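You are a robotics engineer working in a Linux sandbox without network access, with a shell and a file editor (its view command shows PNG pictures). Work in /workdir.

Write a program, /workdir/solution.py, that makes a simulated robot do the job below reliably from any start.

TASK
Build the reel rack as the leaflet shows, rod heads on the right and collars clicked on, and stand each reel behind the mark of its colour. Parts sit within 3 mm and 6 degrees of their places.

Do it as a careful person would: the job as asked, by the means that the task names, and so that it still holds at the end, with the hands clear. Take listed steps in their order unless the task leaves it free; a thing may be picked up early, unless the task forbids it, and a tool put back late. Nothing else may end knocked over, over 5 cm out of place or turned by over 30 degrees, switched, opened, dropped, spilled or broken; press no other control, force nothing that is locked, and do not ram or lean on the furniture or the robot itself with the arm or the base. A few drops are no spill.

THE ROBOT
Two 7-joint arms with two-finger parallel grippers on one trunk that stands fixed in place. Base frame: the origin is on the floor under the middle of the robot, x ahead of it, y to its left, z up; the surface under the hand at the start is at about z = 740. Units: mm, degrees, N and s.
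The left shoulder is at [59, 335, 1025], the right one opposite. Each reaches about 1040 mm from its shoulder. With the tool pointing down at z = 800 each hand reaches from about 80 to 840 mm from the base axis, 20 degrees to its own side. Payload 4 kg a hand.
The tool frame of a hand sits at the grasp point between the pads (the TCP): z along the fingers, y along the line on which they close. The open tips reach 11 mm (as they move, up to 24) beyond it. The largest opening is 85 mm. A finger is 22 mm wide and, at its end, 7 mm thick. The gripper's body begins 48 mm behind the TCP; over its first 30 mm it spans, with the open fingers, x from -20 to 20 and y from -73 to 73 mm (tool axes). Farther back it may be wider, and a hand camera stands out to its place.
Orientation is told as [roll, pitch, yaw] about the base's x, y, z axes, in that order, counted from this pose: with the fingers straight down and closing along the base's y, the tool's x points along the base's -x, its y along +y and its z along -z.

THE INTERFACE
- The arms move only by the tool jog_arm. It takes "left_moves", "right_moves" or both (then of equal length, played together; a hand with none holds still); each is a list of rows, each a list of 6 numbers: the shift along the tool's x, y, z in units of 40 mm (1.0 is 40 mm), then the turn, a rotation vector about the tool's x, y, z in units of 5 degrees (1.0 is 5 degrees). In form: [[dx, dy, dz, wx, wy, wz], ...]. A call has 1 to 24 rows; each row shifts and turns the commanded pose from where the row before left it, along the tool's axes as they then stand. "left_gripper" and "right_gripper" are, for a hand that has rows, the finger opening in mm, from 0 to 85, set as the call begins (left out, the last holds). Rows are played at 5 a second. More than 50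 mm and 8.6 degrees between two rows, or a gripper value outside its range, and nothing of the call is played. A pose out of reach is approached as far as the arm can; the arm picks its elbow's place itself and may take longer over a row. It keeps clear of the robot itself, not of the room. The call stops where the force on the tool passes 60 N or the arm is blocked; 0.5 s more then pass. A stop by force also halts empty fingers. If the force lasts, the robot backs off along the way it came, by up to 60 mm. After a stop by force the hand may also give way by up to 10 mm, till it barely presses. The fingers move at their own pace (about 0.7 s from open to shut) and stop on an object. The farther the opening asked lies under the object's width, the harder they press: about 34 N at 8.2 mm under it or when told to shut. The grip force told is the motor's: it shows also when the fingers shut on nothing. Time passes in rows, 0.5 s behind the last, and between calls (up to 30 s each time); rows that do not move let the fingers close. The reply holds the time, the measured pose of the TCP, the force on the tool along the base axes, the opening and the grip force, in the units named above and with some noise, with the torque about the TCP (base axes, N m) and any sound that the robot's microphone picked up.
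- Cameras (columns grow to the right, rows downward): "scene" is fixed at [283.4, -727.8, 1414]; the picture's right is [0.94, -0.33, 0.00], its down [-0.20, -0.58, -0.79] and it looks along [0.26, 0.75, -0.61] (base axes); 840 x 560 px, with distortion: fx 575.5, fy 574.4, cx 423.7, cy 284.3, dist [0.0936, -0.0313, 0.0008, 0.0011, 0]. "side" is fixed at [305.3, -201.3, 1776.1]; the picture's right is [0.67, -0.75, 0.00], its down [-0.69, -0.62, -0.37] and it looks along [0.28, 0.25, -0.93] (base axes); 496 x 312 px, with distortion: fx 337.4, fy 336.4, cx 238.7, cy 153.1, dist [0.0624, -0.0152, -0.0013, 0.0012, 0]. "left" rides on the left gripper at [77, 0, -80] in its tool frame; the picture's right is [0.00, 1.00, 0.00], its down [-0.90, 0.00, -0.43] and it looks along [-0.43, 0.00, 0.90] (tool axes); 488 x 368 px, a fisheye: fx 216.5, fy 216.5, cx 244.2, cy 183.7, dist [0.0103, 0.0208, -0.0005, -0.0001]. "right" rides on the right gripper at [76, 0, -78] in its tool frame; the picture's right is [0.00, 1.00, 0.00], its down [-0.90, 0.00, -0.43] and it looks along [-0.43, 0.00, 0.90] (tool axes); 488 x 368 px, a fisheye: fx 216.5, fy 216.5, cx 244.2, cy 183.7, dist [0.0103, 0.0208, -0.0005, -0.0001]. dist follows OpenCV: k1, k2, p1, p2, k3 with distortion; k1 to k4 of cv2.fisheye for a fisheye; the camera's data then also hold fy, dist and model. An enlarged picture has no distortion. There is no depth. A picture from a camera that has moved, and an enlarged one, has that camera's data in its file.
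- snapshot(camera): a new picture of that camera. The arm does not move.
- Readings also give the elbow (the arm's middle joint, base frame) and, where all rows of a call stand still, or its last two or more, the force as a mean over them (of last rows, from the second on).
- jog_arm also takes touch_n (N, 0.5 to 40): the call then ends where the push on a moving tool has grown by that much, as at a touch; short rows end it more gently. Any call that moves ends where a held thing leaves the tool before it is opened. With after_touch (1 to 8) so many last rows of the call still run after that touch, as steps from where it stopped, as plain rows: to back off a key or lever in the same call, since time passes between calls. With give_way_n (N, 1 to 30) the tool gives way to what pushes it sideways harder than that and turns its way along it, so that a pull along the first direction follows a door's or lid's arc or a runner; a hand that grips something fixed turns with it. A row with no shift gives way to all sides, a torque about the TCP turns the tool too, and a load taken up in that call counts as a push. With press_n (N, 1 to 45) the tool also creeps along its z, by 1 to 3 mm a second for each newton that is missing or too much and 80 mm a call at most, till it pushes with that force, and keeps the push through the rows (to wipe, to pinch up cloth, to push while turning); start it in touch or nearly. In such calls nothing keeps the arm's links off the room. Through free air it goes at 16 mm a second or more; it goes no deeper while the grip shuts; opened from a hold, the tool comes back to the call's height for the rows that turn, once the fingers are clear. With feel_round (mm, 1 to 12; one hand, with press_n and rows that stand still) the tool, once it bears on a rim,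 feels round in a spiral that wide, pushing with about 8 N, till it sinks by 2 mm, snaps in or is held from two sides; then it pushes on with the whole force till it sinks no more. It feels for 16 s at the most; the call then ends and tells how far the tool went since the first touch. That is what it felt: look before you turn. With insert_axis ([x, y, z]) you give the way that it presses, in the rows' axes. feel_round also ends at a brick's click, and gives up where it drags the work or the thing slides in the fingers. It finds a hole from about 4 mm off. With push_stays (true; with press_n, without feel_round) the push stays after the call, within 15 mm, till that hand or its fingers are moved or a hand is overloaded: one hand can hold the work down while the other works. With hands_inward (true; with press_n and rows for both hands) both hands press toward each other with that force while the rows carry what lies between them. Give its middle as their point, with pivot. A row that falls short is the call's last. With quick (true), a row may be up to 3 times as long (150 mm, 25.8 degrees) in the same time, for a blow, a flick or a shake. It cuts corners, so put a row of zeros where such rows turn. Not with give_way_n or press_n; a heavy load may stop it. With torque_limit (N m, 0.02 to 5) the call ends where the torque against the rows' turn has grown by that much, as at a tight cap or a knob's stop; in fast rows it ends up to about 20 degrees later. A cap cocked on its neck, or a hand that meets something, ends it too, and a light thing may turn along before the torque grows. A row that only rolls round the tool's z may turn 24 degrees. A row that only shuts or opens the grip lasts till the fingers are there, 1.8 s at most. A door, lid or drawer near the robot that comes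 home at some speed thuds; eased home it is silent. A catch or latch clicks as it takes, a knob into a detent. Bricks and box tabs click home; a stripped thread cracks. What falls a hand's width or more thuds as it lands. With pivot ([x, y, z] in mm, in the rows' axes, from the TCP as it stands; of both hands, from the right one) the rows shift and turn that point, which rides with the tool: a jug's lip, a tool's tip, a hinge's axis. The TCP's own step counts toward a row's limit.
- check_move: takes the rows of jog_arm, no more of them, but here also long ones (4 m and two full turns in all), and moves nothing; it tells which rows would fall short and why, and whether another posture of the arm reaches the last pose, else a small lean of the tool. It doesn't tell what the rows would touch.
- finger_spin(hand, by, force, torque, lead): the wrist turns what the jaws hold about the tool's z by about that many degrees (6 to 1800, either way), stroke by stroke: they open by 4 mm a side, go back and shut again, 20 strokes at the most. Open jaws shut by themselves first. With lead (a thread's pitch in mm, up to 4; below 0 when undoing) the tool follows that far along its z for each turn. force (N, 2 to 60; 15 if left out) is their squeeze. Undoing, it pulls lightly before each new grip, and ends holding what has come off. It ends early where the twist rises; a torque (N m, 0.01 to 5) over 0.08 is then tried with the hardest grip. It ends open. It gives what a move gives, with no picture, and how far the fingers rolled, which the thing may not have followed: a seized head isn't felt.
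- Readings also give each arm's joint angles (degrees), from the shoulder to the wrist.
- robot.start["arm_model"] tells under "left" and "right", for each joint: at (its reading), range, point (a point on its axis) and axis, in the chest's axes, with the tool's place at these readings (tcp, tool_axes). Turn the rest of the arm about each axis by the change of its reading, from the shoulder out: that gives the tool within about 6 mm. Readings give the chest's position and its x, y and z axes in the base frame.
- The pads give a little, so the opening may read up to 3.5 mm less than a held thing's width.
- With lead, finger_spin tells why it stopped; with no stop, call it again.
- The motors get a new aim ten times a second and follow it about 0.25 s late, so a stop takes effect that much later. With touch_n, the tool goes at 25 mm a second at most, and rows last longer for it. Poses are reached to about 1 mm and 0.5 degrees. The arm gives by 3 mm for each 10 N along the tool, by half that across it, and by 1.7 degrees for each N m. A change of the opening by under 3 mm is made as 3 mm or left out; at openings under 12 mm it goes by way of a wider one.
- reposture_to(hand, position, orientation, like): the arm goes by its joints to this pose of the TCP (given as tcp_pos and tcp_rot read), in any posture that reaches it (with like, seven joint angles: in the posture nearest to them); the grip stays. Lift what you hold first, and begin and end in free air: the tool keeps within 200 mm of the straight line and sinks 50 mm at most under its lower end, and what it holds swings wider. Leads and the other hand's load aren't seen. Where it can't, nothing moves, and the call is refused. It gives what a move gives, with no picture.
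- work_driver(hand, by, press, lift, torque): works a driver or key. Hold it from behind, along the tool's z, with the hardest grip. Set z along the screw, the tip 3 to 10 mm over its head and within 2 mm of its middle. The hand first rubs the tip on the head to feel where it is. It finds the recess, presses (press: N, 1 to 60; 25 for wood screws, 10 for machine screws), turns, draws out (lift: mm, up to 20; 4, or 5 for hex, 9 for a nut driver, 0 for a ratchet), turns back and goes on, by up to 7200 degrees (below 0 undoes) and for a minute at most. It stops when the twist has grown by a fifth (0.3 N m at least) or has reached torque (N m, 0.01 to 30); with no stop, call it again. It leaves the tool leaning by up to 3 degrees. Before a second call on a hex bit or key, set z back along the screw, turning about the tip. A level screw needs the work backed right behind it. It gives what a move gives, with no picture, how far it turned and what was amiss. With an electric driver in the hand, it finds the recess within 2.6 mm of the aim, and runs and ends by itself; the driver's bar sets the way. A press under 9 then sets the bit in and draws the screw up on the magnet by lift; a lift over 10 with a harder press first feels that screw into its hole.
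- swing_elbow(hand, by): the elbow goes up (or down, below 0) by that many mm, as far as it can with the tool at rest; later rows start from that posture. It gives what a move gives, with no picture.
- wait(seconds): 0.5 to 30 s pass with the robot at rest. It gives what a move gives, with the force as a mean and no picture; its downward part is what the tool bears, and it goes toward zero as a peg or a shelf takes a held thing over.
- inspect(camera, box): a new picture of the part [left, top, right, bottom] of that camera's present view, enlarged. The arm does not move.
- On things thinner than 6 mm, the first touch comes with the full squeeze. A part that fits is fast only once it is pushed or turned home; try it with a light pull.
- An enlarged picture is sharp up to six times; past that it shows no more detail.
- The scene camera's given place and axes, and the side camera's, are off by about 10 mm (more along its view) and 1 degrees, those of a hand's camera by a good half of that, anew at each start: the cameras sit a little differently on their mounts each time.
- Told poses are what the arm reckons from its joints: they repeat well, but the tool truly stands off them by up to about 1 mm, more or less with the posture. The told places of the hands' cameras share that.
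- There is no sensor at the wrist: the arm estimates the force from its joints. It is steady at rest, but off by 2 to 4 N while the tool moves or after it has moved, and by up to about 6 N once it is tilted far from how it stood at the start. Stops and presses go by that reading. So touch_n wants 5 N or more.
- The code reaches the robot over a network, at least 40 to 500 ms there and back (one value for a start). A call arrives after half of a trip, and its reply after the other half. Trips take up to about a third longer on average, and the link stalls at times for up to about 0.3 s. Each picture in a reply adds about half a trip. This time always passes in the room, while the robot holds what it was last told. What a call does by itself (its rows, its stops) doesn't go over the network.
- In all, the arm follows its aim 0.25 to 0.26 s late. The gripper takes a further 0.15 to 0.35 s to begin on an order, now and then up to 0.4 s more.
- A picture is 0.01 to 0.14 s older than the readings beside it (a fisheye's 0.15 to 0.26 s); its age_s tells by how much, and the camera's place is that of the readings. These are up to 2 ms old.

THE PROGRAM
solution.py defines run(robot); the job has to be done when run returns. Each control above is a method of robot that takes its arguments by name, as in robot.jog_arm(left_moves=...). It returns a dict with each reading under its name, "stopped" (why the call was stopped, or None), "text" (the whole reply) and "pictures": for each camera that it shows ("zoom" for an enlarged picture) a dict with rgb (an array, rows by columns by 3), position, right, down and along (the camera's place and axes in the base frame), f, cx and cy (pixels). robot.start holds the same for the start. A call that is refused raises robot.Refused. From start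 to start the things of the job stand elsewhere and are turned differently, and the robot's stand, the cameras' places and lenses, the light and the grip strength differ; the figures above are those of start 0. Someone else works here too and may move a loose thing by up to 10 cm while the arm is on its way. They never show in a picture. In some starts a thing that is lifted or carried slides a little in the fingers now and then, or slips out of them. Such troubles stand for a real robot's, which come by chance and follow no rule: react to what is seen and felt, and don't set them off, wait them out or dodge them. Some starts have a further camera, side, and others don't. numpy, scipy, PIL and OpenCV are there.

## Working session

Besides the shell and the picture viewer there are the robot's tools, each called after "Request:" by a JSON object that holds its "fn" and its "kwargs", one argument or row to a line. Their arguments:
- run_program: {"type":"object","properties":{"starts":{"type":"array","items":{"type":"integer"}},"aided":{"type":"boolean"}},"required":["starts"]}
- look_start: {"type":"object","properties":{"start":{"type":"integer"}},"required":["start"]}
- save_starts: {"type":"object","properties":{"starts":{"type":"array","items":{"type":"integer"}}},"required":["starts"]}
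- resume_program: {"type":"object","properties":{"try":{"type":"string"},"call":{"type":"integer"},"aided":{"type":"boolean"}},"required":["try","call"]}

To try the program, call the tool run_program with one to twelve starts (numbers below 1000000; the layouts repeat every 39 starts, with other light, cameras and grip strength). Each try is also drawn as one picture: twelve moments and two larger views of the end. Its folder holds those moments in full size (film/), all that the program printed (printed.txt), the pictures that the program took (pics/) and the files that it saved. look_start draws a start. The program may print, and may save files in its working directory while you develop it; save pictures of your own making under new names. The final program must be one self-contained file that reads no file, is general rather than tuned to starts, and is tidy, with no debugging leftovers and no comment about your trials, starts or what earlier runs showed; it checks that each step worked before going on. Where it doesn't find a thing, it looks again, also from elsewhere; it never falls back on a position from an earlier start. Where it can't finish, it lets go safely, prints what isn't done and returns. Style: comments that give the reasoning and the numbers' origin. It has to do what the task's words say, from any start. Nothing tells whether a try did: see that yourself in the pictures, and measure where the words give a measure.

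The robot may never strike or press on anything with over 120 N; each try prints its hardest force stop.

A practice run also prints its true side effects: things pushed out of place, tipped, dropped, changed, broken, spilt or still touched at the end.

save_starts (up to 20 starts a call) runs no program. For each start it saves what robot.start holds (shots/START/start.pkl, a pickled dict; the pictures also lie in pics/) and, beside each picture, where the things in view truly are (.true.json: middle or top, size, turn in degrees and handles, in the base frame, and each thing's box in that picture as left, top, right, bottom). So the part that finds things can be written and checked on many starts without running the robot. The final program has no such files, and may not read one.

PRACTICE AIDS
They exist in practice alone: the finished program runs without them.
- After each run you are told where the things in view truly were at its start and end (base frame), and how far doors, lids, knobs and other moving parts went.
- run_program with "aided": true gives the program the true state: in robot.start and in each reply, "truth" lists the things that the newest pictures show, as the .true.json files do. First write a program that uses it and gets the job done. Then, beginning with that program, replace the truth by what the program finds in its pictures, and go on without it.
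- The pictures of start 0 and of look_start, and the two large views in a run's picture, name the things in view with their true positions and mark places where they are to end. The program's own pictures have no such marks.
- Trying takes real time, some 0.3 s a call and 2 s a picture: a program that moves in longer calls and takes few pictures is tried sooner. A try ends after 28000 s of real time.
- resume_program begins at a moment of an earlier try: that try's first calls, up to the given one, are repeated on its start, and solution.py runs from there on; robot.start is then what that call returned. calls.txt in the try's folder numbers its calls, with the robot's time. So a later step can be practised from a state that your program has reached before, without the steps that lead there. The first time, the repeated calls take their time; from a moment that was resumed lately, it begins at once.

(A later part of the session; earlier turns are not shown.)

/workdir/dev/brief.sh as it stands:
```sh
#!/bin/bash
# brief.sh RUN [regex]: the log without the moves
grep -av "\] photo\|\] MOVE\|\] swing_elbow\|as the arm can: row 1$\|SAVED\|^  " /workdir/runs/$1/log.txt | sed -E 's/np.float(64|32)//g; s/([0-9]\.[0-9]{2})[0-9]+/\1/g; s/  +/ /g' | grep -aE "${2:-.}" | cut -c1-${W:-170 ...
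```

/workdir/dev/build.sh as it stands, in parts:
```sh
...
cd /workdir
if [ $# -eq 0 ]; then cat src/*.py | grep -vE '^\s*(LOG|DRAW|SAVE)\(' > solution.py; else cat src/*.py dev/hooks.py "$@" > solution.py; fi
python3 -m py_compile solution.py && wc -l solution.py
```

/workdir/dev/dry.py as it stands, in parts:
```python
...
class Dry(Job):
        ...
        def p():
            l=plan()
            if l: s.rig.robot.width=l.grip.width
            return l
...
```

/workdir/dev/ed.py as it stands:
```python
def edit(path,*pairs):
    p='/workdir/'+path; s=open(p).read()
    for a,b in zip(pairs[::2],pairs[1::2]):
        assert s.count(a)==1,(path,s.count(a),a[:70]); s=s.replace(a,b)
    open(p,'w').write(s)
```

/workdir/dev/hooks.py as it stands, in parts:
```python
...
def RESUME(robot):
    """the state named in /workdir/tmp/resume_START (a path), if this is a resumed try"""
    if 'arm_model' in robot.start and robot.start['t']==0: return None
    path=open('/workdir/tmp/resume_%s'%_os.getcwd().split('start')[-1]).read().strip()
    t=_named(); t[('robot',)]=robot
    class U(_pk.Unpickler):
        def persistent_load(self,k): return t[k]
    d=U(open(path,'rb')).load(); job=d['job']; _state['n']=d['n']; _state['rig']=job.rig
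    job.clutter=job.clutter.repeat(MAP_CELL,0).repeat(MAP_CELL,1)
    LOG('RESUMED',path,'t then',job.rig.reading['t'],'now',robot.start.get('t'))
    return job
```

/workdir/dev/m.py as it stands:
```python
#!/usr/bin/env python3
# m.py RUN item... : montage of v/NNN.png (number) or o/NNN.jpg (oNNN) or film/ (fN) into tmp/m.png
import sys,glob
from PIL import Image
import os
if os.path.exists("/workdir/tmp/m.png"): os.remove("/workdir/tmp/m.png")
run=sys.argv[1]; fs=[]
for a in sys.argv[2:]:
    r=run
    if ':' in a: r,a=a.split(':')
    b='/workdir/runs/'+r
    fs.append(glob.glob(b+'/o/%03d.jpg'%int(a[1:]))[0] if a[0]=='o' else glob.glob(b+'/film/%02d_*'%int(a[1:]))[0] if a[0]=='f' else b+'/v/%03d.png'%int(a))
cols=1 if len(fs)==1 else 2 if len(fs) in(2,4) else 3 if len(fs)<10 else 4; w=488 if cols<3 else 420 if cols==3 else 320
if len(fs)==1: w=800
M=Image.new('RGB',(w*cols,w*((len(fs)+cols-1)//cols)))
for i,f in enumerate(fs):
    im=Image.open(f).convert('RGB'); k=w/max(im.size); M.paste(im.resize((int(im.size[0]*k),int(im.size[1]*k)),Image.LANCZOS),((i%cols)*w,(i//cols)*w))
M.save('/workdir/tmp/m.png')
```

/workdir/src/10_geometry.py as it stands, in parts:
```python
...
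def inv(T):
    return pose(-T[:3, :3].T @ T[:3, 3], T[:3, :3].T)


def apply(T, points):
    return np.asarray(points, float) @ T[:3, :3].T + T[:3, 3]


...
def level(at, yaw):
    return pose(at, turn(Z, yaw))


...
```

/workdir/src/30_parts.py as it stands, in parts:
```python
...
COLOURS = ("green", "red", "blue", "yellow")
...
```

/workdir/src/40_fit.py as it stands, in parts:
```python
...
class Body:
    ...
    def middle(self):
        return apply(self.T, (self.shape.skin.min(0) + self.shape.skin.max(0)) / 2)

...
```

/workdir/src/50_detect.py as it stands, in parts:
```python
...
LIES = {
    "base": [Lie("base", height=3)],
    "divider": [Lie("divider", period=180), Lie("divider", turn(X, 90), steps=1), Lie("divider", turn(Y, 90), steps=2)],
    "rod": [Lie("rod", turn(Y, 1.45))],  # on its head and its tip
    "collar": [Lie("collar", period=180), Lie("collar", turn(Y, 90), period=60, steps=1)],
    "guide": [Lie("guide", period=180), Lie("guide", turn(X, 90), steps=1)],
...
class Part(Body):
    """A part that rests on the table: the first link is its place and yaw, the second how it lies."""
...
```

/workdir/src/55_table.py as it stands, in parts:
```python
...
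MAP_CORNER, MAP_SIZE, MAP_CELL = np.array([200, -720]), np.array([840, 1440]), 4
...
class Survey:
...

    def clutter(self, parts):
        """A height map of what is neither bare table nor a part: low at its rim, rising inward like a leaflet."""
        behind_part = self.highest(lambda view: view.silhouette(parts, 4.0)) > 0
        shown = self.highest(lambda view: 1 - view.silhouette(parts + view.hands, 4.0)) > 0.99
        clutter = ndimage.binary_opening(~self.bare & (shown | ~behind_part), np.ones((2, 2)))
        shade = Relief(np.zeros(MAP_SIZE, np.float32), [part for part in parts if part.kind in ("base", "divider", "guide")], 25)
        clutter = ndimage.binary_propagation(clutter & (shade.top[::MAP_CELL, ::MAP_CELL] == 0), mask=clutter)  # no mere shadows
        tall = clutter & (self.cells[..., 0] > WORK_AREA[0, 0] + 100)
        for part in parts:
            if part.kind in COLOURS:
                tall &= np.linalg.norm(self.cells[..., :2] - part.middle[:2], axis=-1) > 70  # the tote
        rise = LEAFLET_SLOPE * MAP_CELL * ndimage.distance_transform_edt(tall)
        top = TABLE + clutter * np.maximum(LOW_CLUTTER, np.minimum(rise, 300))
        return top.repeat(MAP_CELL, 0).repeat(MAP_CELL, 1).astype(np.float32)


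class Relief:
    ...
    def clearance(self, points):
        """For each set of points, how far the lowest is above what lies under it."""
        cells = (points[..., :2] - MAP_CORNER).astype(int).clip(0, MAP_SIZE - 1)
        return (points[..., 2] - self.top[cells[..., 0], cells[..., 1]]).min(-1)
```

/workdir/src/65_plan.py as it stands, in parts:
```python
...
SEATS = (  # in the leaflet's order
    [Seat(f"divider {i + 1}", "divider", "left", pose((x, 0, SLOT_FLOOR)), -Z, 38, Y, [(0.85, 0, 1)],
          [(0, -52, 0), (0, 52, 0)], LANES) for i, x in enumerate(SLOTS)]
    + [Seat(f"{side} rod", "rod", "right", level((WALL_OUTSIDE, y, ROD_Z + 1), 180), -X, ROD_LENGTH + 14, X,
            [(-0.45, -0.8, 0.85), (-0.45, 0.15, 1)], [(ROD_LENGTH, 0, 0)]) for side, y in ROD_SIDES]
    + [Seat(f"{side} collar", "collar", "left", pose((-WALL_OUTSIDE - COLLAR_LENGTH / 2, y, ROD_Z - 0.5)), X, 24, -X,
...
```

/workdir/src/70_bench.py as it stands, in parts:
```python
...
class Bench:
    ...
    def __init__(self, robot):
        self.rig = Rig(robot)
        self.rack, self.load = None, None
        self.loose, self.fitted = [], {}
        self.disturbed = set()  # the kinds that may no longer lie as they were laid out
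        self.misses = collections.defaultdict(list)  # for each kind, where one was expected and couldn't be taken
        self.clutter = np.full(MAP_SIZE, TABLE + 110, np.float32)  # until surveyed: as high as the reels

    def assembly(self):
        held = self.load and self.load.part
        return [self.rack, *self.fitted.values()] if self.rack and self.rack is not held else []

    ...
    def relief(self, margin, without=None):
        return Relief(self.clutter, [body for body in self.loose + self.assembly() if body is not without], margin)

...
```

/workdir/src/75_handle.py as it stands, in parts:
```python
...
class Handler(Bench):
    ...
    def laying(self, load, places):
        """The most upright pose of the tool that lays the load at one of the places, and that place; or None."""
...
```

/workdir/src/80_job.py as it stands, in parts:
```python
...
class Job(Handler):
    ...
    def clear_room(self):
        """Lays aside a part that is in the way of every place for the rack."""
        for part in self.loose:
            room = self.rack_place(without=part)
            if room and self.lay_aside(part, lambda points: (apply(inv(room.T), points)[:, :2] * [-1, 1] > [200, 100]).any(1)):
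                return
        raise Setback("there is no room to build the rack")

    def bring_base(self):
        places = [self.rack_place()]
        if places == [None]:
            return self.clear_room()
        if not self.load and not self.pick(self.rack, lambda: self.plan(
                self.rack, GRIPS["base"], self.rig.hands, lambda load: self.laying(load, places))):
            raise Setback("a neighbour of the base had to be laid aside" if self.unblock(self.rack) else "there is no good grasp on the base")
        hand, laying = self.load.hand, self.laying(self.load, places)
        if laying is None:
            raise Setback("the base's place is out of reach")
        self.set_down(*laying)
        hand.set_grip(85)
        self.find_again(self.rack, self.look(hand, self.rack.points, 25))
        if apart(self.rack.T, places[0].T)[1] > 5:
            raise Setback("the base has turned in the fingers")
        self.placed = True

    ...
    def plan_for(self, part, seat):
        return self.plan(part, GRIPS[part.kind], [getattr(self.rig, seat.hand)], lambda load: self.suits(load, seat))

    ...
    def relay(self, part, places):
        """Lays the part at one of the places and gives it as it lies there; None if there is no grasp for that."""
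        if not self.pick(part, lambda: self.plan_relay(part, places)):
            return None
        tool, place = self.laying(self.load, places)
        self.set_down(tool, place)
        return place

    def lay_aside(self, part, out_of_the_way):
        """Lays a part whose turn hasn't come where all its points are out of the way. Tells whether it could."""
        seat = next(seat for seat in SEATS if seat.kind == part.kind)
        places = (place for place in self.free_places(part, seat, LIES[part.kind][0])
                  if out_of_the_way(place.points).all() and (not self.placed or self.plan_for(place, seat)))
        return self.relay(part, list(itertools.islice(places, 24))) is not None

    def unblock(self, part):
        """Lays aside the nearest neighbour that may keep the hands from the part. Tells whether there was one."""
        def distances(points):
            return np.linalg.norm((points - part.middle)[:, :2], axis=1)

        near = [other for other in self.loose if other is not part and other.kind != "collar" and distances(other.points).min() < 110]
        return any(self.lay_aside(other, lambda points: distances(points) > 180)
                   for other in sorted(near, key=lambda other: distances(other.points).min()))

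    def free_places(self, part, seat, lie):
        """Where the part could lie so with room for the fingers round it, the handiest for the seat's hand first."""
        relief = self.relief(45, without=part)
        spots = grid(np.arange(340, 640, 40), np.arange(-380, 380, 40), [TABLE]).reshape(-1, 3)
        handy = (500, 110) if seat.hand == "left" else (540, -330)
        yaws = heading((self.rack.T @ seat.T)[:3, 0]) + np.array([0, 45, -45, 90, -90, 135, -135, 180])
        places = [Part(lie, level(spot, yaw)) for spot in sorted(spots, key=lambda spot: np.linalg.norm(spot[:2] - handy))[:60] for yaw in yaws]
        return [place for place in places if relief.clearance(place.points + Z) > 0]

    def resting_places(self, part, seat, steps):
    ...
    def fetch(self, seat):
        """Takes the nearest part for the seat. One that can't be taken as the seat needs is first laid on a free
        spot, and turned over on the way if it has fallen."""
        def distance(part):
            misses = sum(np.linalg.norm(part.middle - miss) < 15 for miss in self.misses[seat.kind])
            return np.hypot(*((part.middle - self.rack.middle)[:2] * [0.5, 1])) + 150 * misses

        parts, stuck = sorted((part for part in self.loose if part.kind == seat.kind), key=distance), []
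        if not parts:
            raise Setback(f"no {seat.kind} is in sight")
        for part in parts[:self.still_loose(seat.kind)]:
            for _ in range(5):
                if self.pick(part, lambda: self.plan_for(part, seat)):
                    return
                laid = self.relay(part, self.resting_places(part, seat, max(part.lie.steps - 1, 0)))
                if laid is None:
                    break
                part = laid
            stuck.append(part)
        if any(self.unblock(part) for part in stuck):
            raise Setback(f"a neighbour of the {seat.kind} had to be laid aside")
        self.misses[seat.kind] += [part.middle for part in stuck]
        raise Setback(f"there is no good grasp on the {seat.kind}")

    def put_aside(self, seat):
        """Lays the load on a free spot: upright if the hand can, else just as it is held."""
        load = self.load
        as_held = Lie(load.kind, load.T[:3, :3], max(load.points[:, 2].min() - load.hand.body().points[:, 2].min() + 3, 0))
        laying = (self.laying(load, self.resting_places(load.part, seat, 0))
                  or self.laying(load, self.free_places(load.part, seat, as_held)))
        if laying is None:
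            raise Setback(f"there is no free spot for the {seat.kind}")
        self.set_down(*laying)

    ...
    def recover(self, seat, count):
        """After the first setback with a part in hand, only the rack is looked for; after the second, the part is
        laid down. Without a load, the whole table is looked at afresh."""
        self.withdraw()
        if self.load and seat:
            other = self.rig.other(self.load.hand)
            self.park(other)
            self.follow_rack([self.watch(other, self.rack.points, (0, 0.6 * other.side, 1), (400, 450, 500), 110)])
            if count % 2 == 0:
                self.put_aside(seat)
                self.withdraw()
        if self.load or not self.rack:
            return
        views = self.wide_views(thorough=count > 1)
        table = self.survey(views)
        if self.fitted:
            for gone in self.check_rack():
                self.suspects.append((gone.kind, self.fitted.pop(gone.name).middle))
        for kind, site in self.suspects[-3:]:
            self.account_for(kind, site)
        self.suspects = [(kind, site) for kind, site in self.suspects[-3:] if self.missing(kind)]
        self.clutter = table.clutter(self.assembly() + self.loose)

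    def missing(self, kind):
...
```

View /workdir/tmp/m.png

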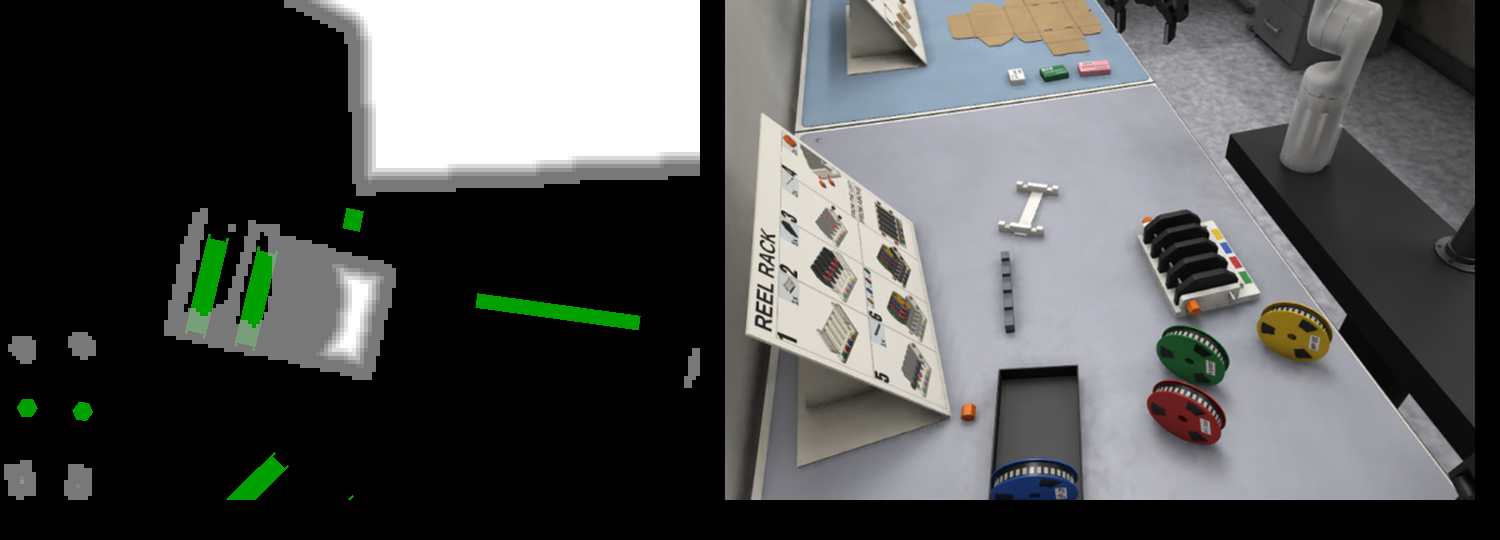

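```bash
cd /workdir/dev && cat > p1.py <<'E'
from ed import edit
edit('src/55_table.py',
'''    def clutter(self, parts):
        """A height map of what is neither bare table nor a part: low at its rim, rising inward like a leaflet."""
''','''    def clutter(self, parts, tote):
        """A height map of what is neither bare table nor a part: low at its rim, rising inward like a leaflet.
        The tote, given by the places where reels stood, is low all over."""
''',
'''        for part in parts:
            if part.kind in COLOURS:
                tall &= np.linalg.norm(self.cells[..., :2] - part.middle[:2], axis=-1) > 70  # the tote
''','''        for place in tote:
            tall &= np.linalg.norm(self.cells[..., :2] - place[:2], axis=-1) > 70
''')
edit('src/70_bench.py',
'''        self.clutter = table.clutter(self.assembly() + self.loose)
''','''        self.tote += [part.middle for part in self.loose if part.kind in COLOURS]
        self.clutter = table.clutter(self.assembly() + self.loose, self.tote)
''',
'''        self.loose, self.fitted = [], {}
''','''        self.loose, self.fitted, self.tote = [], {}, []
''')
edit('src/80_job.py',
'''table.clutter(self.assembly() + self.loose)''','''table.clutter(self.assembly() + self.loose, self.tote)''',
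'''self.lay_aside(part, lambda points: (apply(inv(room.T), points)[:, :2] * [-1, 1] > [200, 100]).any(1)):''','''self.lay_aside(part, room, room):''',
'''"a neighbour of the base had to be laid aside" if self.unblock(self.rack) else "there is no good grasp on the base")''',
'''"a neighbour of the base had to be laid aside" if self.unblock(self.rack, places[0])
                          else "there is no good grasp on the base")''',
'''    def lay_aside(self, part, out_of_the_way):
        """Lays a part whose turn hasn't come where all its points are out of the way. Tells whether it could."""
        seat = next(seat for seat in SEATS if seat.kind == part.kind)
        places = (place for place in self.free_places(part, seat, LIES[part.kind][0])
                  if out_of_the_way(place.points).all() and (not self.placed or self.plan_for(place, seat)))
        return self.relay(part, list(itertools.islice(places, 24))) is not None

    def unblock(self, part):
        """Lays aside the nearest neighbour that may keep the hands from the part. Tells whether there was one."""
        def distances(points):
            return np.linalg.norm((points - part.middle)[:, :2], axis=1)

        near = [other for other in self.loose if other is not part and other.kind != "collar" and distances(other.points).min() < 110]
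        return any(self.lay_aside(other, lambda points: distances(points) > 180)
                   for other in sorted(near, key=lambda other: distances(other.points).min()))
''','''    def lay_aside(self, part, blocked, rack):
        """Lays a part whose turn hasn't come away from what it blocks, and out of the hands' way at the rack's place.
        Tells whether it could."""
        def suitable(place):
            x, y, _ = apply(inv(rack.T), place.points).T
            return (((x < -250) | (y > 110)).all() and np.linalg.norm(place.points - blocked.middle, axis=1).min() > 160
                    and (not self.placed or self.plan_for(place, seat)))

        seat = next(seat for seat in SEATS if seat.kind == part.kind)
        places = filter(suitable, self.free_places(part, seat, LIES[part.kind][0]))
        return self.relay(part, list(itertools.islice(places, 24))) is not None

    def unblock(self, part, rack):
        """Lays aside the nearest neighbour that may keep the hands from the part. Tells whether there was one."""
        def distance(other):
            return np.linalg.norm((other.points - part.middle)[:, :2], axis=1).min()

        near = [other for other in self.loose if other is not part and other.kind != "collar" and distance(other) < 110]
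        return any(self.lay_aside(other, part, rack) for other in sorted(near, key=distance))
''',
'''any(self.unblock(part) for part in stuck)''','''any(self.unblock(part, self.rack) for part in stuck)''',
'''        places = [Part(lie, level(spot, yaw)) for spot in sorted(spots, key=lambda spot: np.linalg.norm(spot[:2] - handy))[:60] for yaw in yaws]
        return [place for place in places if relief.clearance(place.points + Z) > 0]
''','''        places = (Part(lie, level(spot, yaw)) for spot in sorted(spots, key=lambda spot: np.linalg.norm(spot[:2] - handy)) for yaw in yaws)
        return (place for place in places if relief.clearance(place.points + Z) > 0)
''',
'''self.laying(load, self.free_places(load.part, seat, as_held)))''','''self.laying(load, list(itertools.islice(self.free_places(load.part, seat, as_held), 200))))''')
edit('dev/hooks.py','''    job.clutter=job.clutter.repeat(MAP_CELL,0).repeat(MAP_CELL,1)
''','''    job.clutter=job.clutter.repeat(MAP_CELL,0).repeat(MAP_CELL,1)
    if not hasattr(job,'tote'): job.tote=[p.middle for p in job.loose if p.kind in COLOURS]
''')
E
python3 p1.py && cd .. && dev/build.sh dev/exp_job.py && cd dev && python3 dry.py 0 1 2 3 4 5 6 7
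```

```text
2094 solution.py
0 cpu 9 sim 591 rack [ 410. -100.] bL0 dL0 dL0 dL0 dL0 dL0 rR0 rR0 cL5 cL0 cL11 cL0 gL0 gL0 rL0 bL0 yL0 []
1 cpu 9 sim 611 rack [ 420. -100.] bR0 dL0 dL0 dL0 dL0 dL0 rR0 rR0 cR13 cL0 cR16 cL0 gR0 gL0 gL5 rL5 bL5 yL5 []
2 cpu 7 sim 549 rack [ 420. -100.] bR0 dL0 dL0 dL0 dL0 dL0 rR0 rR0 cL0 cL11 gL5 gL0 rL0 bL0 yL0 []
3 cpu 9 sim 613 rack [ 420. -100.] bR0 dL0 dL0 dL0 dL0 dL0 rR0 rR0 cR0 cL0 cR21 cL0 gL0 gL0 rL0 bL0 yL0 []
4 cpu 9 sim 597 rack [ 420. -100.] bL0 dL0 dL0 dL0 dL0 dL0 rR0 rR0 cR12 cL0 cL0 cL0 gL0 gL0 rL0 bL0 yL0 []
5 cpu 8 sim 587 rack [ 420. -100.] bR0 dL0 dL0 dL0 dL0 dL0 rR0 rR5 cL11 cL0 cL16 cL0 gL5 gL0 rL0 bL0 yL0 []
6 cpu 8 sim 533 rack [ 420. -100.] bR0 dL0 dL0 dL0 dL0 dL0 rR0 rR0 cR0 cL0 cL0 gL0 gL0 rL0 bL0 yL0 []
7 cpu 8 sim 571 rack [ 420. -100.] bR0 dL0 dL0 dL0 dL0 dL0 rR0 rR0 cL0 cL0 cL0 gL0 gL0 rL0 bL0 yL0 []
```

Request:
{"fn": "resume_program", "kwargs": {
  "try": "019_start40",
  "call": 305
}}

```text
start 40: the program ran to its end; ended at 1140 s after 271 calls; force stops 0; side effects: none; picture: runs/021_start40/film.png
truly, at the start (base frame, mm): reel rack base middle [564.0, -96.0, 763.0], turned 167.0 degrees; black divider middle [496.0, 239.0, 771.0], turned -111.0 degrees; black divider middle [579.0, 183.0, 771.0], turned -90.0 degrees; black divider middle [543.0, 145.0, 771.0], turned -93.0 degrees; black divider middle [544.0, 110.0, 771.0], turned -91.0 degrees; black divider middle [511.0, 32.0, 771.0], turned -93.0 degrees; steel rod middle [627.0, -319.0, 758.0], turned -29.0 degrees; steel rod middle [672.0, -341.0, 758.0], turned -29.0 degrees; grey tape guide middle [728.0, -137.0, 750.0], turned 82.0 degrees; blue reel middle [753.0, 213.0, 793.0], turned 23.0 degrees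; yellow reel middle [742.0, 164.0, 793.0], turned 23.0 degrees; red reel middle [730.0, 114.0, 793.0], turned 23.0 degrees; green reel middle [719.0, 65.0, 793.0], turned 23.0 degrees; orange collar middle [776.0, -16.0, 749.0], turned 58.0 degrees; orange collar middle [791.0, -72.0, 749.0], turned 88.0 degrees; rod rest middle [649.0, -330.0, 750.0], turned -117.0 degrees
truly, at the end (base frame, mm): reel rack base middle [405.0, -100.0, 763.0], turned -90.0 degrees; black divider middle [422.0, -173.0, 781.0], turned -90.0 degrees; black divider middle [421.0, -137.0, 781.0], turned -90.0 degrees; black divider middle [422.0, -100.0, 781.0], turned -90.0 degrees; black divider middle [422.0, -63.0, 781.0], turned -90.0 degrees; black divider middle [422.0, -26.0, 781.0], turned -90.0 degrees; steel rod middle [456.0, -102.0, 773.0], turned 0.0 degrees; steel rod middle [388.0, -102.0, 773.0], turned 0.0 degrees; grey tape guide middle [356.0, -100.0, 768.0], turned 90.0 degrees; blue reel middle [422.0, -118.0, 816.0], turned 180.0 degrees; yellow reel middle [422.0, -156.0, 816.0], turned 179.0 degrees; red reel middle [422.0, -82.0, 816.0], turned 180.0 degrees; green reel middle [422.0, -43.0, 816.0], turned 180.0 degrees; orange collar middle [388.0, 3.0, 773.0], turned 0.0 degrees; orange collar middle [456.0, 3.0, 773.0], turned 0.0 degrees; blue servo middle [554.0, 449.0, 757.0], turned -97.0 degrees
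front collar: a neighbour of the collar had to be laid aside
front collar: a neighbour of the collar had to be laid aside
undone [] checked True
cpu 91
```

```bash
df -h /workdir | tail -1; du -sh /workdir/runs; free -m
```

```text
/dev/vda        252G  6.5G   75G   9% /
5.0G	/workdir/runs
               total        used        free      shared  buff/cache   available
Mem:            3984         339        3569          13         324        3645
Swap:              0           0           0
```

Request:
{"fn": "run_program", "kwargs": {
  "starts": [48,39,41,43,44,45,46]
}}

```text
start 48: the program ran to its end; ended at 1169 s after 576 calls; force stops 0; side effects: none; picture: runs/022_start48/film.png
truly, at the start (base frame, mm): reel rack base middle [554.0, -99.0, 763.0], turned -164.0 degrees; black divider middle [503.0, 366.0, 771.0], turned -82.0 degrees; black divider middle [455.0, 271.0, 771.0], turned -59.0 degrees; black divider middle [577.0, 263.0, 771.0], turned -77.0 degrees; black divider middle [515.0, 186.0, 771.0], turned -86.0 degrees; black divider middle [526.0, 135.0, 771.0], turned -86.0 degrees; steel rod middle [724.0, -236.0, 758.0], turned 0.0 degrees; steel rod middle [774.0, -234.0, 758.0], turned 0.0 degrees; grey tape guide middle [499.0, 50.0, 750.0], turned 21.0 degrees; blue reel middle [710.0, 354.0, 793.0], turned 42.0 degrees; yellow reel middle [715.0, 303.0, 793.0], turned 42.0 degrees; red reel middle [720.0, 253.0, 793.0], turned 42.0 degrees; green reel middle [726.0, 202.0, 793.0], turned 42.0 degrees; orange collar middle [785.0, 51.0, 749.0], turned 103.0 degrees; orange collar middle [723.0, -73.0, 749.0], turned 98.0 degrees; blue servo middle [557.0, 437.0, 757.0], turned -93.0 degrees
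truly, at the end (base frame, mm): reel rack base middle [402.0, -160.0, 763.0], turned -90.0 degrees; black divider middle [419.0, -234.0, 781.0], turned -90.0 degrees; black divider middle [418.0, -161.0, 781.0], turned -90.0 degrees; black divider middle [419.0, -197.0, 781.0], turned -90.0 degrees; black divider middle [418.0, -124.0, 781.0], turned -89.0 degrees; black divider middle [417.0, -87.0, 781.0], turned -89.0 degrees; steel rod middle [452.0, -163.0, 773.0], turned 0.0 degrees; steel rod middle [384.0, -163.0, 773.0], turned 0.0 degrees; grey tape guide middle [352.0, -160.0, 768.0], turned -89.0 degrees; blue reel middle [418.0, -180.0, 816.0], turned 1.0 degrees; yellow reel middle [419.0, -216.0, 816.0], turned -179.0 degrees; red reel middle [418.0, -142.0, 816.0], turned -176.0 degrees; green reel middle [418.0, -105.0, 816.0], turned -179.0 degrees; orange collar middle [452.0, -58.0, 773.0], turned -180.0 degrees; orange collar middle [383.0, -58.0, 773.0], turned 0.0 degrees; blue servo middle [557.0, 437.0, 757.0], turned -93.0 degrees
divider 2: stopped in row 22 (left hand): the held thing left the tool; the commanded pose is now the measured one
back collar: stopped in row 4 (right hand): the held thing left the tool; the commanded pose is now the measured one
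green reel: stopped in row 15 (left hand): the held thing left the tool; the commanded pose is now the measured one
yellow reel: stopped in row 6 (left hand): the held thing left the tool; the commanded pose is now the measured one
undone [] checked True
cpu 139

start 39: the program ran to its end; ended at 934 s after 457 calls; force stops 0; side effects: none; picture: runs/022_start39/film.png
truly, at the start (base frame, mm): reel rack base middle [461.0, -59.0, 763.0], turned 34.0 degrees; black divider middle [560.0, 359.0, 771.0], turned -59.0 degrees; black divider middle [401.0, 211.0, 771.0], turned -76.0 degrees; black divider middle [396.0, 125.0, 771.0], turned -70.0 degrees; black divider middle [535.0, 210.0, 771.0], turned -117.0 degrees; black divider middle [546.0, 101.0, 771.0], turned -68.0 degrees; steel rod middle [538.0, -313.0, 758.0], turned 24.0 degrees; steel rod middle [583.0, -291.0, 758.0], turned 24.0 degrees; grey tape guide middle [640.0, -14.0, 750.0], turned -79.0 degrees; blue reel middle [695.0, 312.0, 793.0], turned 42.0 degrees; yellow reel middle [700.0, 261.0, 793.0], turned 42.0 degrees; red reel middle [705.0, 211.0, 793.0], turned 42.0 degrees; green reel middle [710.0, 160.0, 793.0], turned 42.0 degrees; orange collar middle [703.0, 92.0, 749.0], turned 94.0 degrees; orange collar middle [723.0, 31.0, 749.0], turned 61.0 degrees; rod rest middle [561.0, -302.0, 750.0], turned -64.0 degrees
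truly, at the end (base frame, mm): reel rack base middle [404.0, -100.0, 763.0], turned -91.0 degrees; black divider middle [420.0, -174.0, 781.0], turned -91.0 degrees; black divider middle [421.0, -101.0, 781.0], turned -91.0 degrees; black divider middle [421.0, -64.0, 781.0], turned -91.0 degrees; black divider middle [420.0, -137.0, 781.0], turned -90.0 degrees; black divider middle [422.0, -27.0, 781.0], turned -90.0 degrees; steel rod middle [387.0, -103.0, 773.0], turned -1.0 degrees; steel rod middle [455.0, -104.0, 773.0], turned -1.0 degrees; grey tape guide middle [355.0, -100.0, 768.0], turned 89.0 degrees; blue reel middle [421.0, -119.0, 816.0], turned -2.0 degrees; yellow reel middle [420.0, -155.0, 816.0], turned -3.0 degrees; red reel middle [421.0, -82.0, 816.0], turned -2.0 degrees; green reel middle [422.0, -46.0, 816.0], turned -2.0 degrees; orange collar middle [388.0, 3.0, 773.0], turned 179.0 degrees; orange collar middle [456.0, 1.0, 773.0], turned 179.0 degrees; blue servo middle [507.0, 437.0, 757.0], turned -93.0 degrees
undone [] checked True
cpu 46

start 41: the program ran to its end; ended at 1207 s after 602 calls; force stops 0; side effects: none; picture: runs/022_start41/film.png
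truly, at the start (base frame, mm): reel rack base middle [461.0, -56.0, 763.0], turned 77.0 degrees; black divider middle [496.0, 322.0, 771.0], turned -82.0 degrees; black divider middle [514.0, 282.0, 771.0], turned -87.0 degrees; black divider middle [525.0, 243.0, 771.0], turned -91.0 degrees; black divider middle [534.0, 213.0, 771.0], turned -91.0 degrees; black divider middle [426.0, 120.0, 771.0], turned -80.0 degrees; steel rod middle [609.0, -295.0, 758.0], turned -26.0 degrees; steel rod middle [655.0, -315.0, 758.0], turned -26.0 degrees; grey tape guide middle [655.0, -64.0, 750.0], turned 66.0 degrees; blue reel middle [664.0, 279.0, 793.0], turned 48.0 degrees; yellow reel middle [674.0, 229.0, 793.0], turned 48.0 degrees; red reel middle [684.0, 180.0, 793.0], turned 48.0 degrees; green reel middle [694.0, 130.0, 793.0], turned 48.0 degrees; orange collar middle [672.0, 44.0, 749.0], turned 62.0 degrees; orange collar middle [633.0, 61.0, 749.0], turned 82.0 degrees; reel tote middle [679.0, 205.0, 754.0], turned 101.0 degrees
truly, at the end (base frame, mm): reel rack base middle [404.0, -100.0, 763.0], turned -90.0 degrees; black divider middle [420.0, -137.0, 781.0], turned -90.0 degrees; black divider middle [420.0, -174.0, 781.0], turned -90.0 degrees; black divider middle [421.0, -101.0, 781.0], turned -90.0 degrees; black divider middle [421.0, -64.0, 781.0], turned -90.0 degrees; black divider middle [421.0, -27.0, 781.0], turned -90.0 degrees; steel rod middle [455.0, -104.0, 773.0], turned -180.0 degrees; steel rod middle [386.0, -103.0, 773.0], turned 180.0 degrees; grey tape guide middle [355.0, -101.0, 768.0], turned -90.0 degrees; blue reel middle [420.0, -118.0, 816.0], turned -169.0 degrees; yellow reel middle [420.0, -156.0, 816.0],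 turned 171.0 degrees; red reel middle [421.0, -81.0, 816.0], turned -171.0 degrees; green reel middle [421.0, -45.0, 816.0], turned -1.0 degrees; orange collar middle [455.0, 1.0, 773.0], turned 180.0 degrees; orange collar middle [386.0, 2.0, 773.0], turned 0.0 degrees; blue servo middle [507.0, 437.0, 757.0], turned -93.0 degrees
placing the base: the base has moved
placing the base: stopped in row 24 (right hand): the held thing left the tool; the commanded pose is now the measured one
divider 5: no divider is in sight
front rod: stopped in row 19 (right hand): the held thing left the tool; the commanded pose is now the measured one
front rod: there is no good grasp on the rod
undone [] checked True
cpu 224

start 43: the program ran to its end; ended at 982 s after 467 calls; force stops 0; side effects: none; picture: runs/022_start43/film.png
truly, at the start (base frame, mm): reel rack base middle [512.0, 116.0, 763.0], turned -76.0 degrees; black divider middle [557.0, 432.0, 771.0], turned -90.0 degrees; black divider middle [490.0, 389.0, 771.0], turned -76.0 degrees; black divider middle [542.0, 334.0, 771.0], turned -86.0 degrees; black divider middle [451.0, 301.0, 771.0], turned -88.0 degrees; black divider middle [540.0, 270.0, 771.0], turned -88.0 degrees; steel rod middle [605.0, -137.0, 758.0], turned 33.0 degrees; steel rod middle [646.0, -108.0, 758.0], turned 33.0 degrees; grey tape guide middle [669.0, 102.0, 750.0], turned -101.0 degrees; blue reel middle [720.0, 426.0, 793.0], turned 30.0 degrees; yellow reel middle [714.0, 376.0, 793.0], turned 30.0 degrees; red reel middle [709.0, 325.0, 793.0], turned 30.0 degrees; green reel middle [703.0, 275.0, 793.0], turned 30.0 degrees; orange collar middle [730.0, 142.0, 749.0], turned 83.0 degrees;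 orange collar middle [752.0, -16.0, 749.0], turned 56.0 degrees; blue servo middle [507.0, 537.0, 757.0], turned -93.0 degrees
truly, at the end (base frame, mm): reel rack base middle [402.0, -99.0, 763.0], turned -90.0 degrees; black divider middle [418.0, -173.0, 781.0], turned -90.0 degrees; black divider middle [419.0, -136.0, 781.0], turned -90.0 degrees; black divider middle [418.0, -100.0, 781.0], turned -90.0 degrees; black divider middle [419.0, -63.0, 781.0], turned -90.0 degrees; black divider middle [419.0, -26.0, 781.0], turned -90.0 degrees; steel rod middle [452.0, -102.0, 773.0], turned 180.0 degrees; steel rod middle [384.0, -102.0, 773.0], turned 0.0 degrees; grey tape guide middle [353.0, -99.0, 768.0], turned 90.0 degrees; blue reel middle [418.0, -117.0, 816.0], turned -1.0 degrees; yellow reel middle [418.0, -154.0, 816.0], turned 133.0 degrees; red reel middle [418.0, -80.0, 816.0], turned -1.0 degrees; green reel middle [418.0, -44.0, 816.0], turned 0.0 degrees; orange collar middle [385.0, 3.0, 773.0], turned 0.0 degrees; orange collar middle [453.0, 3.0, 773.0], turned 0.0 degrees; blue servo middle [507.0, 537.0, 757.0], turned -93.0 degrees
undone [] checked True
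cpu 45

start 44: the program ran to its end; ended at 933 s after 494 calls; force stops 0; side effects: none; picture: runs/022_start44/film.png
truly, at the start (base frame, mm): reel rack base middle [475.0, -104.0, 763.0], turned -108.0 degrees; black divider middle [517.0, 282.0, 771.0], turned -80.0 degrees; black divider middle [576.0, 237.0, 771.0], turned -86.0 degrees; black divider middle [453.0, 64.0, 771.0], turned -62.0 degrees; black divider middle [476.0, 163.0, 771.0], turned -115.0 degrees; black divider middle [594.0, 41.0, 771.0], turned -80.0 degrees; steel rod middle [697.0, -305.0, 758.0], turned -4.0 degrees; steel rod middle [747.0, -307.0, 758.0], turned -4.0 degrees; grey tape guide middle [626.0, -127.0, 750.0], turned 85.0 degrees; blue reel middle [744.0, 287.0, 793.0], turned 25.0 degrees; yellow reel middle [734.0, 237.0, 793.0], turned 25.0 degrees; red reel middle [724.0, 187.0, 793.0], turned 25.0 degrees; green reel middle [715.0, 137.0, 793.0], turned 25.0 degrees; orange collar middle [781.0, 18.0, 749.0], turned 79.0 degrees; orange collar middle [728.0, 50.0, 749.0], turned 41.0 degrees; blue servo middle [561.0, 555.0, 757.0], turned -86.0 degrees
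truly, at the end (base frame, mm): reel rack base middle [404.0, -100.0, 763.0], turned -90.0 degrees; black divider middle [420.0, -174.0, 781.0], turned -90.0 degrees; black divider middle [420.0, -137.0, 781.0], turned -90.0 degrees; black divider middle [420.0, -27.0, 781.0], turned -90.0 degrees; black divider middle [420.0, -100.0, 781.0], turned -90.0 degrees; black divider middle [421.0, -64.0, 781.0], turned -90.0 degrees; steel rod middle [454.0, -103.0, 773.0], turned 180.0 degrees; steel rod middle [386.0, -103.0, 773.0], turned 180.0 degrees; grey tape guide middle [354.0, -100.0, 768.0], turned -90.0 degrees; blue reel middle [420.0, -118.0, 816.0], turned -180.0 degrees; yellow reel middle [420.0, -156.0, 816.0], turned 1.0 degrees; red reel middle [420.0, -82.0, 816.0], turned 1.0 degrees; green reel middle [420.0, -45.0, 816.0], turned 0.0 degrees; orange collar middle [454.0, 2.0, 773.0], turned 180.0 degrees; orange collar middle [386.0, 3.0, 773.0], turned 0.0 degrees; blue servo middle [560.0, 443.0, 757.0], turned -81.0 degrees
back collar: the collar has moved
undone [] checked True
cpu 63

start 45: the program ran to its end; ended at 850 s after 475 calls; force stops 0; side effects: none; picture: runs/022_start45/film.png
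truly, at the start (base frame, mm): reel rack base middle [439.0, -51.0, 763.0], turned -25.0 degrees; black divider middle [499.0, 305.0, 771.0], turned -75.0 degrees; black divider middle [490.0, 242.0, 771.0], turned -95.0 degrees; black divider middle [472.0, 190.0, 771.0], turned -89.0 degrees; black divider middle [485.0, 155.0, 771.0], turned -87.0 degrees; black divider middle [493.0, 83.0, 771.0], turned -96.0 degrees; steel rod middle [538.0, -370.0, 758.0], turned -12.0 degrees; steel rod middle [588.0, -379.0, 758.0], turned -12.0 degrees; grey tape guide middle [605.0, -54.0, 750.0], turned -83.0 degrees; blue reel middle [662.0, 292.0, 793.0], turned 38.0 degrees; yellow reel middle [663.0, 241.0, 793.0], turned 38.0 degrees; red reel middle [665.0, 190.0, 793.0], turned 38.0 degrees; green reel middle [667.0, 139.0, 793.0], turned 38.0 degrees; orange collar middle [675.0, -116.0, 749.0], turned 107.0 degrees; orange collar middle [603.0, 63.0, 749.0], turned 48.0 degrees; blue servo middle [507.0, 387.0, 757.0], turned -93.0 degrees
truly, at the end (base frame, mm): reel rack base middle [404.0, -100.0, 763.0], turned -90.0 degrees; black divider middle [420.0, -174.0, 781.0], turned -90.0 degrees; black divider middle [420.0, -137.0, 781.0], turned -90.0 degrees; black divider middle [421.0, -101.0, 781.0], turned -90.0 degrees; black divider middle [421.0, -64.0, 781.0], turned -90.0 degrees; black divider middle [421.0, -28.0, 781.0], turned -90.0 degrees; steel rod middle [455.0, -104.0, 773.0], turned 0.0 degrees; steel rod middle [386.0, -104.0, 773.0], turned 0.0 degrees; grey tape guide middle [355.0, -101.0, 768.0], turned 90.0 degrees; blue reel middle [420.0, -120.0, 816.0], turned 11.0 degrees; yellow reel middle [420.0, -157.0, 816.0], turned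 180.0 degrees; red reel middle [421.0, -83.0, 816.0], turned -179.0 degrees; green reel middle [421.0, -46.0, 816.0], turned 2.0 degrees; orange collar middle [455.0, 1.0, 773.0], turned 0.0 degrees; orange collar middle [387.0, 1.0, 773.0], turned 0.0 degrees; blue servo middle [510.0, 443.0, 757.0], turned -81.0 degrees
front collar: stopped in row 13 (left hand): the held thing left the tool; the commanded pose is now the measured one
undone [] checked True
cpu 63

start 46: the program ran to its end; ended at 1291 s after 638 calls; force stops 0; side effects: none; picture: runs/022_start46/film.png
truly, at the start (base frame, mm): reel rack base middle [478.0, 53.0, 763.0], turned -60.0 degrees; black divider middle [524.0, 451.0, 771.0], turned -63.0 degrees; black divider middle [523.0, 394.0, 771.0], turned -84.0 degrees; black divider middle [405.0, 258.0, 771.0], turned -127.0 degrees; black divider middle [540.0, 211.0, 771.0], turned -91.0 degrees; black divider middle [519.0, 282.0, 771.0], turned -104.0 degrees; steel rod middle [691.0, -143.0, 758.0], turned 1.0 degrees; steel rod middle [741.0, -140.0, 758.0], turned 1.0 degrees; grey tape guide middle [667.0, 150.0, 750.0], turned -85.0 degrees; blue reel middle [717.0, 442.0, 793.0], turned 26.0 degrees; yellow reel middle [708.0, 392.0, 793.0], turned 26.0 degrees; red reel middle [698.0, 342.0, 793.0], turned 26.0 degrees; green reel middle [689.0, 292.0, 793.0], turned 26.0 degrees; orange collar middle [743.0, 168.0, 749.0], turned 82.0 degrees; orange collar middle [636.0, -1.0, 749.0], turned 86.0 degrees; orange drive roller middle [578.0, 537.0, 750.0], turned -90.0 degrees
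truly, at the end (base frame, mm): reel rack base middle [406.0, -99.0, 763.0], turned -90.0 degrees; black divider middle [423.0, -172.0, 781.0], turned -89.0 degrees; black divider middle [423.0, -135.0, 781.0], turned -90.0 degrees; black divider middle [422.0, -63.0, 781.0], turned -89.0 degrees; black divider middle [422.0, -26.0, 781.0], turned -89.0 degrees; black divider middle [422.0, -99.0, 781.0], turned -89.0 degrees; steel rod middle [456.0, -102.0, 773.0], turned -180.0 degrees; steel rod middle [388.0, -102.0, 773.0], turned 0.0 degrees; grey tape guide middle [357.0, -100.0, 768.0], turned 90.0 degrees; blue reel middle [726.0, 484.0, 773.0], turned -94.0 degrees; yellow reel middle [502.0, 180.0, 791.0], turned 1.0 degrees; red reel middle [422.0, -82.0, 816.0], turned -138.0 degrees; green reel middle [422.0, -44.0, 816.0], turned -176.0 degrees; orange collar middle [387.0, 3.0, 773.0], turned 0.0 degrees; orange collar middle [455.0, 4.0, 773.0], turned 0.0 degrees; blue servo middle [507.0, 537.0, 757.0], turned -93.0 degrees
divider 2: stopped in row 23 (left hand): the held thing left the tool; the commanded pose is now the measured one
front collar: stopped in row 11 (left hand): the held thing left the tool; the commanded pose is now the measured one
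blue reel: stopped in row 5 (left hand): the held thing left the tool; the commanded pose is now the measured one
blue reel: stopped in row 6 (left hand): the held thing left the tool; the commanded pose is now the measured one
blue reel: a neighbour of the blue had to be laid aside
blue reel: there is no good grasp on the blue
blue reel: there is no good grasp on the blue
blue reel: there is no good grasp on the blue
blue reel: there is no good grasp on the blue
undone ['blue reel', 'yellow reel'] checked False
cpu 247
```

```bash
cd /workdir; W=250 dev/brief.sh 022_start46 'SETBACK|study|find_again|grasp|=====|carry' | tail -32 | head -22; grep -a -B3 "SETBACK blue reel stopped" runs/022_start46/log.txt | cut -c1-330
```

```text
[435 801s] find_again red merit 0.99 [697.58 342.19 793. ] yaw 79.8 true None
[435 801s] grasp left [0. 0. 0.] width 20.0
[441 811s] carry red via [636.83 100.87] length 450 fall [61. 62. 62. 32. 32. 32. 32. 32. 32. 56.]
[456 837s] ===== blue reel cpu 88 rss 339
[458 841s] find_again blue merit 0.99 [716.3 442.75 793. ] yaw 79.8 true None
[458 841s] grasp left [ 0. 0. -0.] width 20.0
[464 850s] carry blue via [591.93 469.05] length 714 fall [59. 62. 60. 32. 32. 33. 39. 39. 32. 32. 32. 32. 32. 32. 40. 88.]
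[465 851s] SETBACK blue reel stopped in row 5 (left hand): the held thing left the tool; the commanded pose is now the measured one
[485 893s] study blue [719.85 449.99 792.99] [(0, array([720., 447., 793.]), 1.0)] true None
[485 893s] ===== blue reel cpu 106 rss 339
[487 909s] find_again blue merit 0.99 [719.64 446.41 793. ] yaw 79.7 true None
[487 909s] grasp left [ 0. 0. -0.] width 20.0
[492 915s] carry blue via [592.99 469.68] length 715 fall [59. 62. 60. 32. 32. 32. 39. 39. 32. 32. 32. 32. 32. 32. 40. 88.]
[493 917s] SETBACK blue reel stopped in row 6 (left hand): the held thing left the tool; the commanded pose is now the measured one
[518 969s] study blue [715.26 447.16 852.27] [(1, array([725., 484., 773.]), 0.99)] true None
[518 969s] ===== blue reel cpu 131 rss 339
[520 986s] find_again yellow merit 0.97 [706.87 391.68 793. ] yaw 79.8 true None
[520 986s] grasp left [0. 0. 0.] width 20.0
[525 993s] carry yellow via [585. 360.] length 325 fall [61. 62. 61. 33. 32. 32. 32. 32.]
[531 1007s] SETBACK blue reel a neighbour of the blue had to be laid aside
[557 1060s] study yellow [501.07 181.14 790.94] [(0, array([502., 180., 793.]), 1.0)] true None
[557 1060s] ===== blue reel cpu 159 rss 339
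[464 850s] MOVE make_room/park moves=5 r [400.2, -431.3, 1019.7] [0.2, -0.1, 58.0] F[-0.7, -1.1, 0.9] g85.3/0 q[8, 8, 29, 103, -4, 70, -100] 
[464 850s] carry blue via [591.93 469.05] length 714 fall [59. 62. 60. 32. 32. 33. 39. 39. 32. 32. 32. 32. 32. 32. 40. 88.]
[465 851s] MOVE approach/carry moves=24 l [717.0, 442.5, 897.0] [0.0, 0.1, 169.9] F[-2.7, 0.2, -0.7] g0.0/30 q[-1, 59, 30, 42, -26, 84, 30] stopped in row 5 (left hand): the held thing left the tool; the commanded pose is now the measured one
[465 851s] SETBACK blue reel stopped in row 5 (left hand): the held thing left the tool; the commanded pose is now the measured one
--
[492 915s] MOVE pick/set_grip moves=1 gripper=0.0 l [719.1, 445.6, 840.7] [-0.2, -0.2, 169.8] F[-4.0, -0.6, 1.6] g20.0/43 q[-7, 60, 10, 45, -9, 75, 24] 
[492 915s] carry blue via [592.99 469.68] length 715 fall [59. 62. 60. 32. 32. 32. 39. 39. 32. 32. 32. 32. 32. 32. 40. 88.]
[493 917s] MOVE approach/carry moves=24 l [715.2, 446.5, 899.3] [-0.2, -0.1, 169.8] F[-4.7, -1.5, 1.6] g0.0/32 q[-7, 57, 10, 41, -8, 82, 24] stopped in row 6 (left hand): the held thing left the tool; the commanded pose is now the measured one
[493 917s] SETBACK blue reel stopped in row 6 (left hand): the held thing left the tool; the commanded pose is now the measured one
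```

```bash
cd /workdir && W=250 dev/brief.sh 022_start41 'SETBACK|study|survey|grasp (right)|find_again rod|carry rod' | sed -E "s/\('(green|red|blue|yellow|collar)[^)]*\),? ?//g" | head -30
```

```text
[20 36s] survey [('rod', 0, 654.0, -316.0, 758.0, 0.95), ('rod', 0, 608.0, -296.0, 758.0,
[23 60s] grasp right [ 0. 0. -0.] width 60.2
[26 64s] SETBACK placing the base the base has moved
[35 80s] survey [('rod', 0, 608.0, -295.0, 758.0, 0.95), ('rod', 0, 654.0, -315.0, 758.0,
[37 102s] grasp right [0. 0. 0.] width 60.2
[43 116s] SETBACK placing the base stopped in row 24 (right hand): the held thing left the tool; the commanded pose is now the measured one
[58 133s] survey [('rod', 0, 655.0, -314.0, 758.0, 0.95), ('rod', 0, 609.0, -294.0, 758.0,
[61 169s] grasp right [ 0. 0. -0.] width 60.2
[201 379s] SETBACK divider 5 no divider is in sight
[210 397s] survey [('rod', 0, 655.0, -314.0, 758.0, 0.94), ('rod', 0, 609.0, -294.0, 758.
[247 486s] find_again rod merit 0.47 [ 609.05 -294.04 758. ] yaw 66.6 true None
[247 486s] grasp right [0. 0. 0.] width 17.8
[251 492s] carry rod via [ 511.1 -404.47] length 117 fall [57. 55. 32.]
[276 551s] find_again rod merit 0.55 [ 654.64 -313.92 758. ] yaw 66.5 true None
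[276 551s] grasp right [0. 0. 0.] width 17.8
[280 558s] carry rod via [ 405. -440.] length 239 fall [65. 65. 56. 32. 32. 32.]
[281 563s] SETBACK front rod stopped in row 19 (right hand): the held thing left the tool; the commanded pose is now the measured one
[292 582s] survey [('rod', 0, 454.0, -333.0, 747.0, 0.94), ('guide', 0, 653.0, -63.0, 751.
[303 624s] study rod [ 453.97 -333.12 746.65] [(0, array([ 454., -334., 747.]), 0.86), (0, array([ 436., -321., 789.]), 0.49)] true None
[303 624s] SETBACK front rod there is no good grasp on the rod
[317 650s] survey [('rod', 0, 453.0, -337.0, 747.0, 0.93), ('guide', 0, 654.0, -63.0, 751
[328 706s] study rod [ 453.26 -336.98 746.62] [(0, array([ 454., -335., 747.]), 0.87)] true None
[331 721s] find_again rod merit 0.46 [ 453.45 -333.69 746.6 ] yaw 81.3 true None
[331 721s] grasp right [0. 0. 0.] width 17.8
[335 729s] carry rod via [ 405. -440.] length 60 fall [32. 32.]
```

```bash
cd /workdir && ls runs/022_start46/o | tr '\n' ' ' | tail -c 200; python3 dev/m.py 022_start46 458 487 o515 o518
```

```text
480.jpg 482.jpg 485.jpg 487.jpg 510.jpg 513.jpg 515.jpg 518.jpg 520.jpg 548.jpg 551.jpg 554.jpg 557.jpg 574.jpg 577.jpg 579.jpg 582.jpg 599.jpg 603.jpg 605.jpg 609.jpg 626.jpg 630.jpg 632.jpg 635.jpg 
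```

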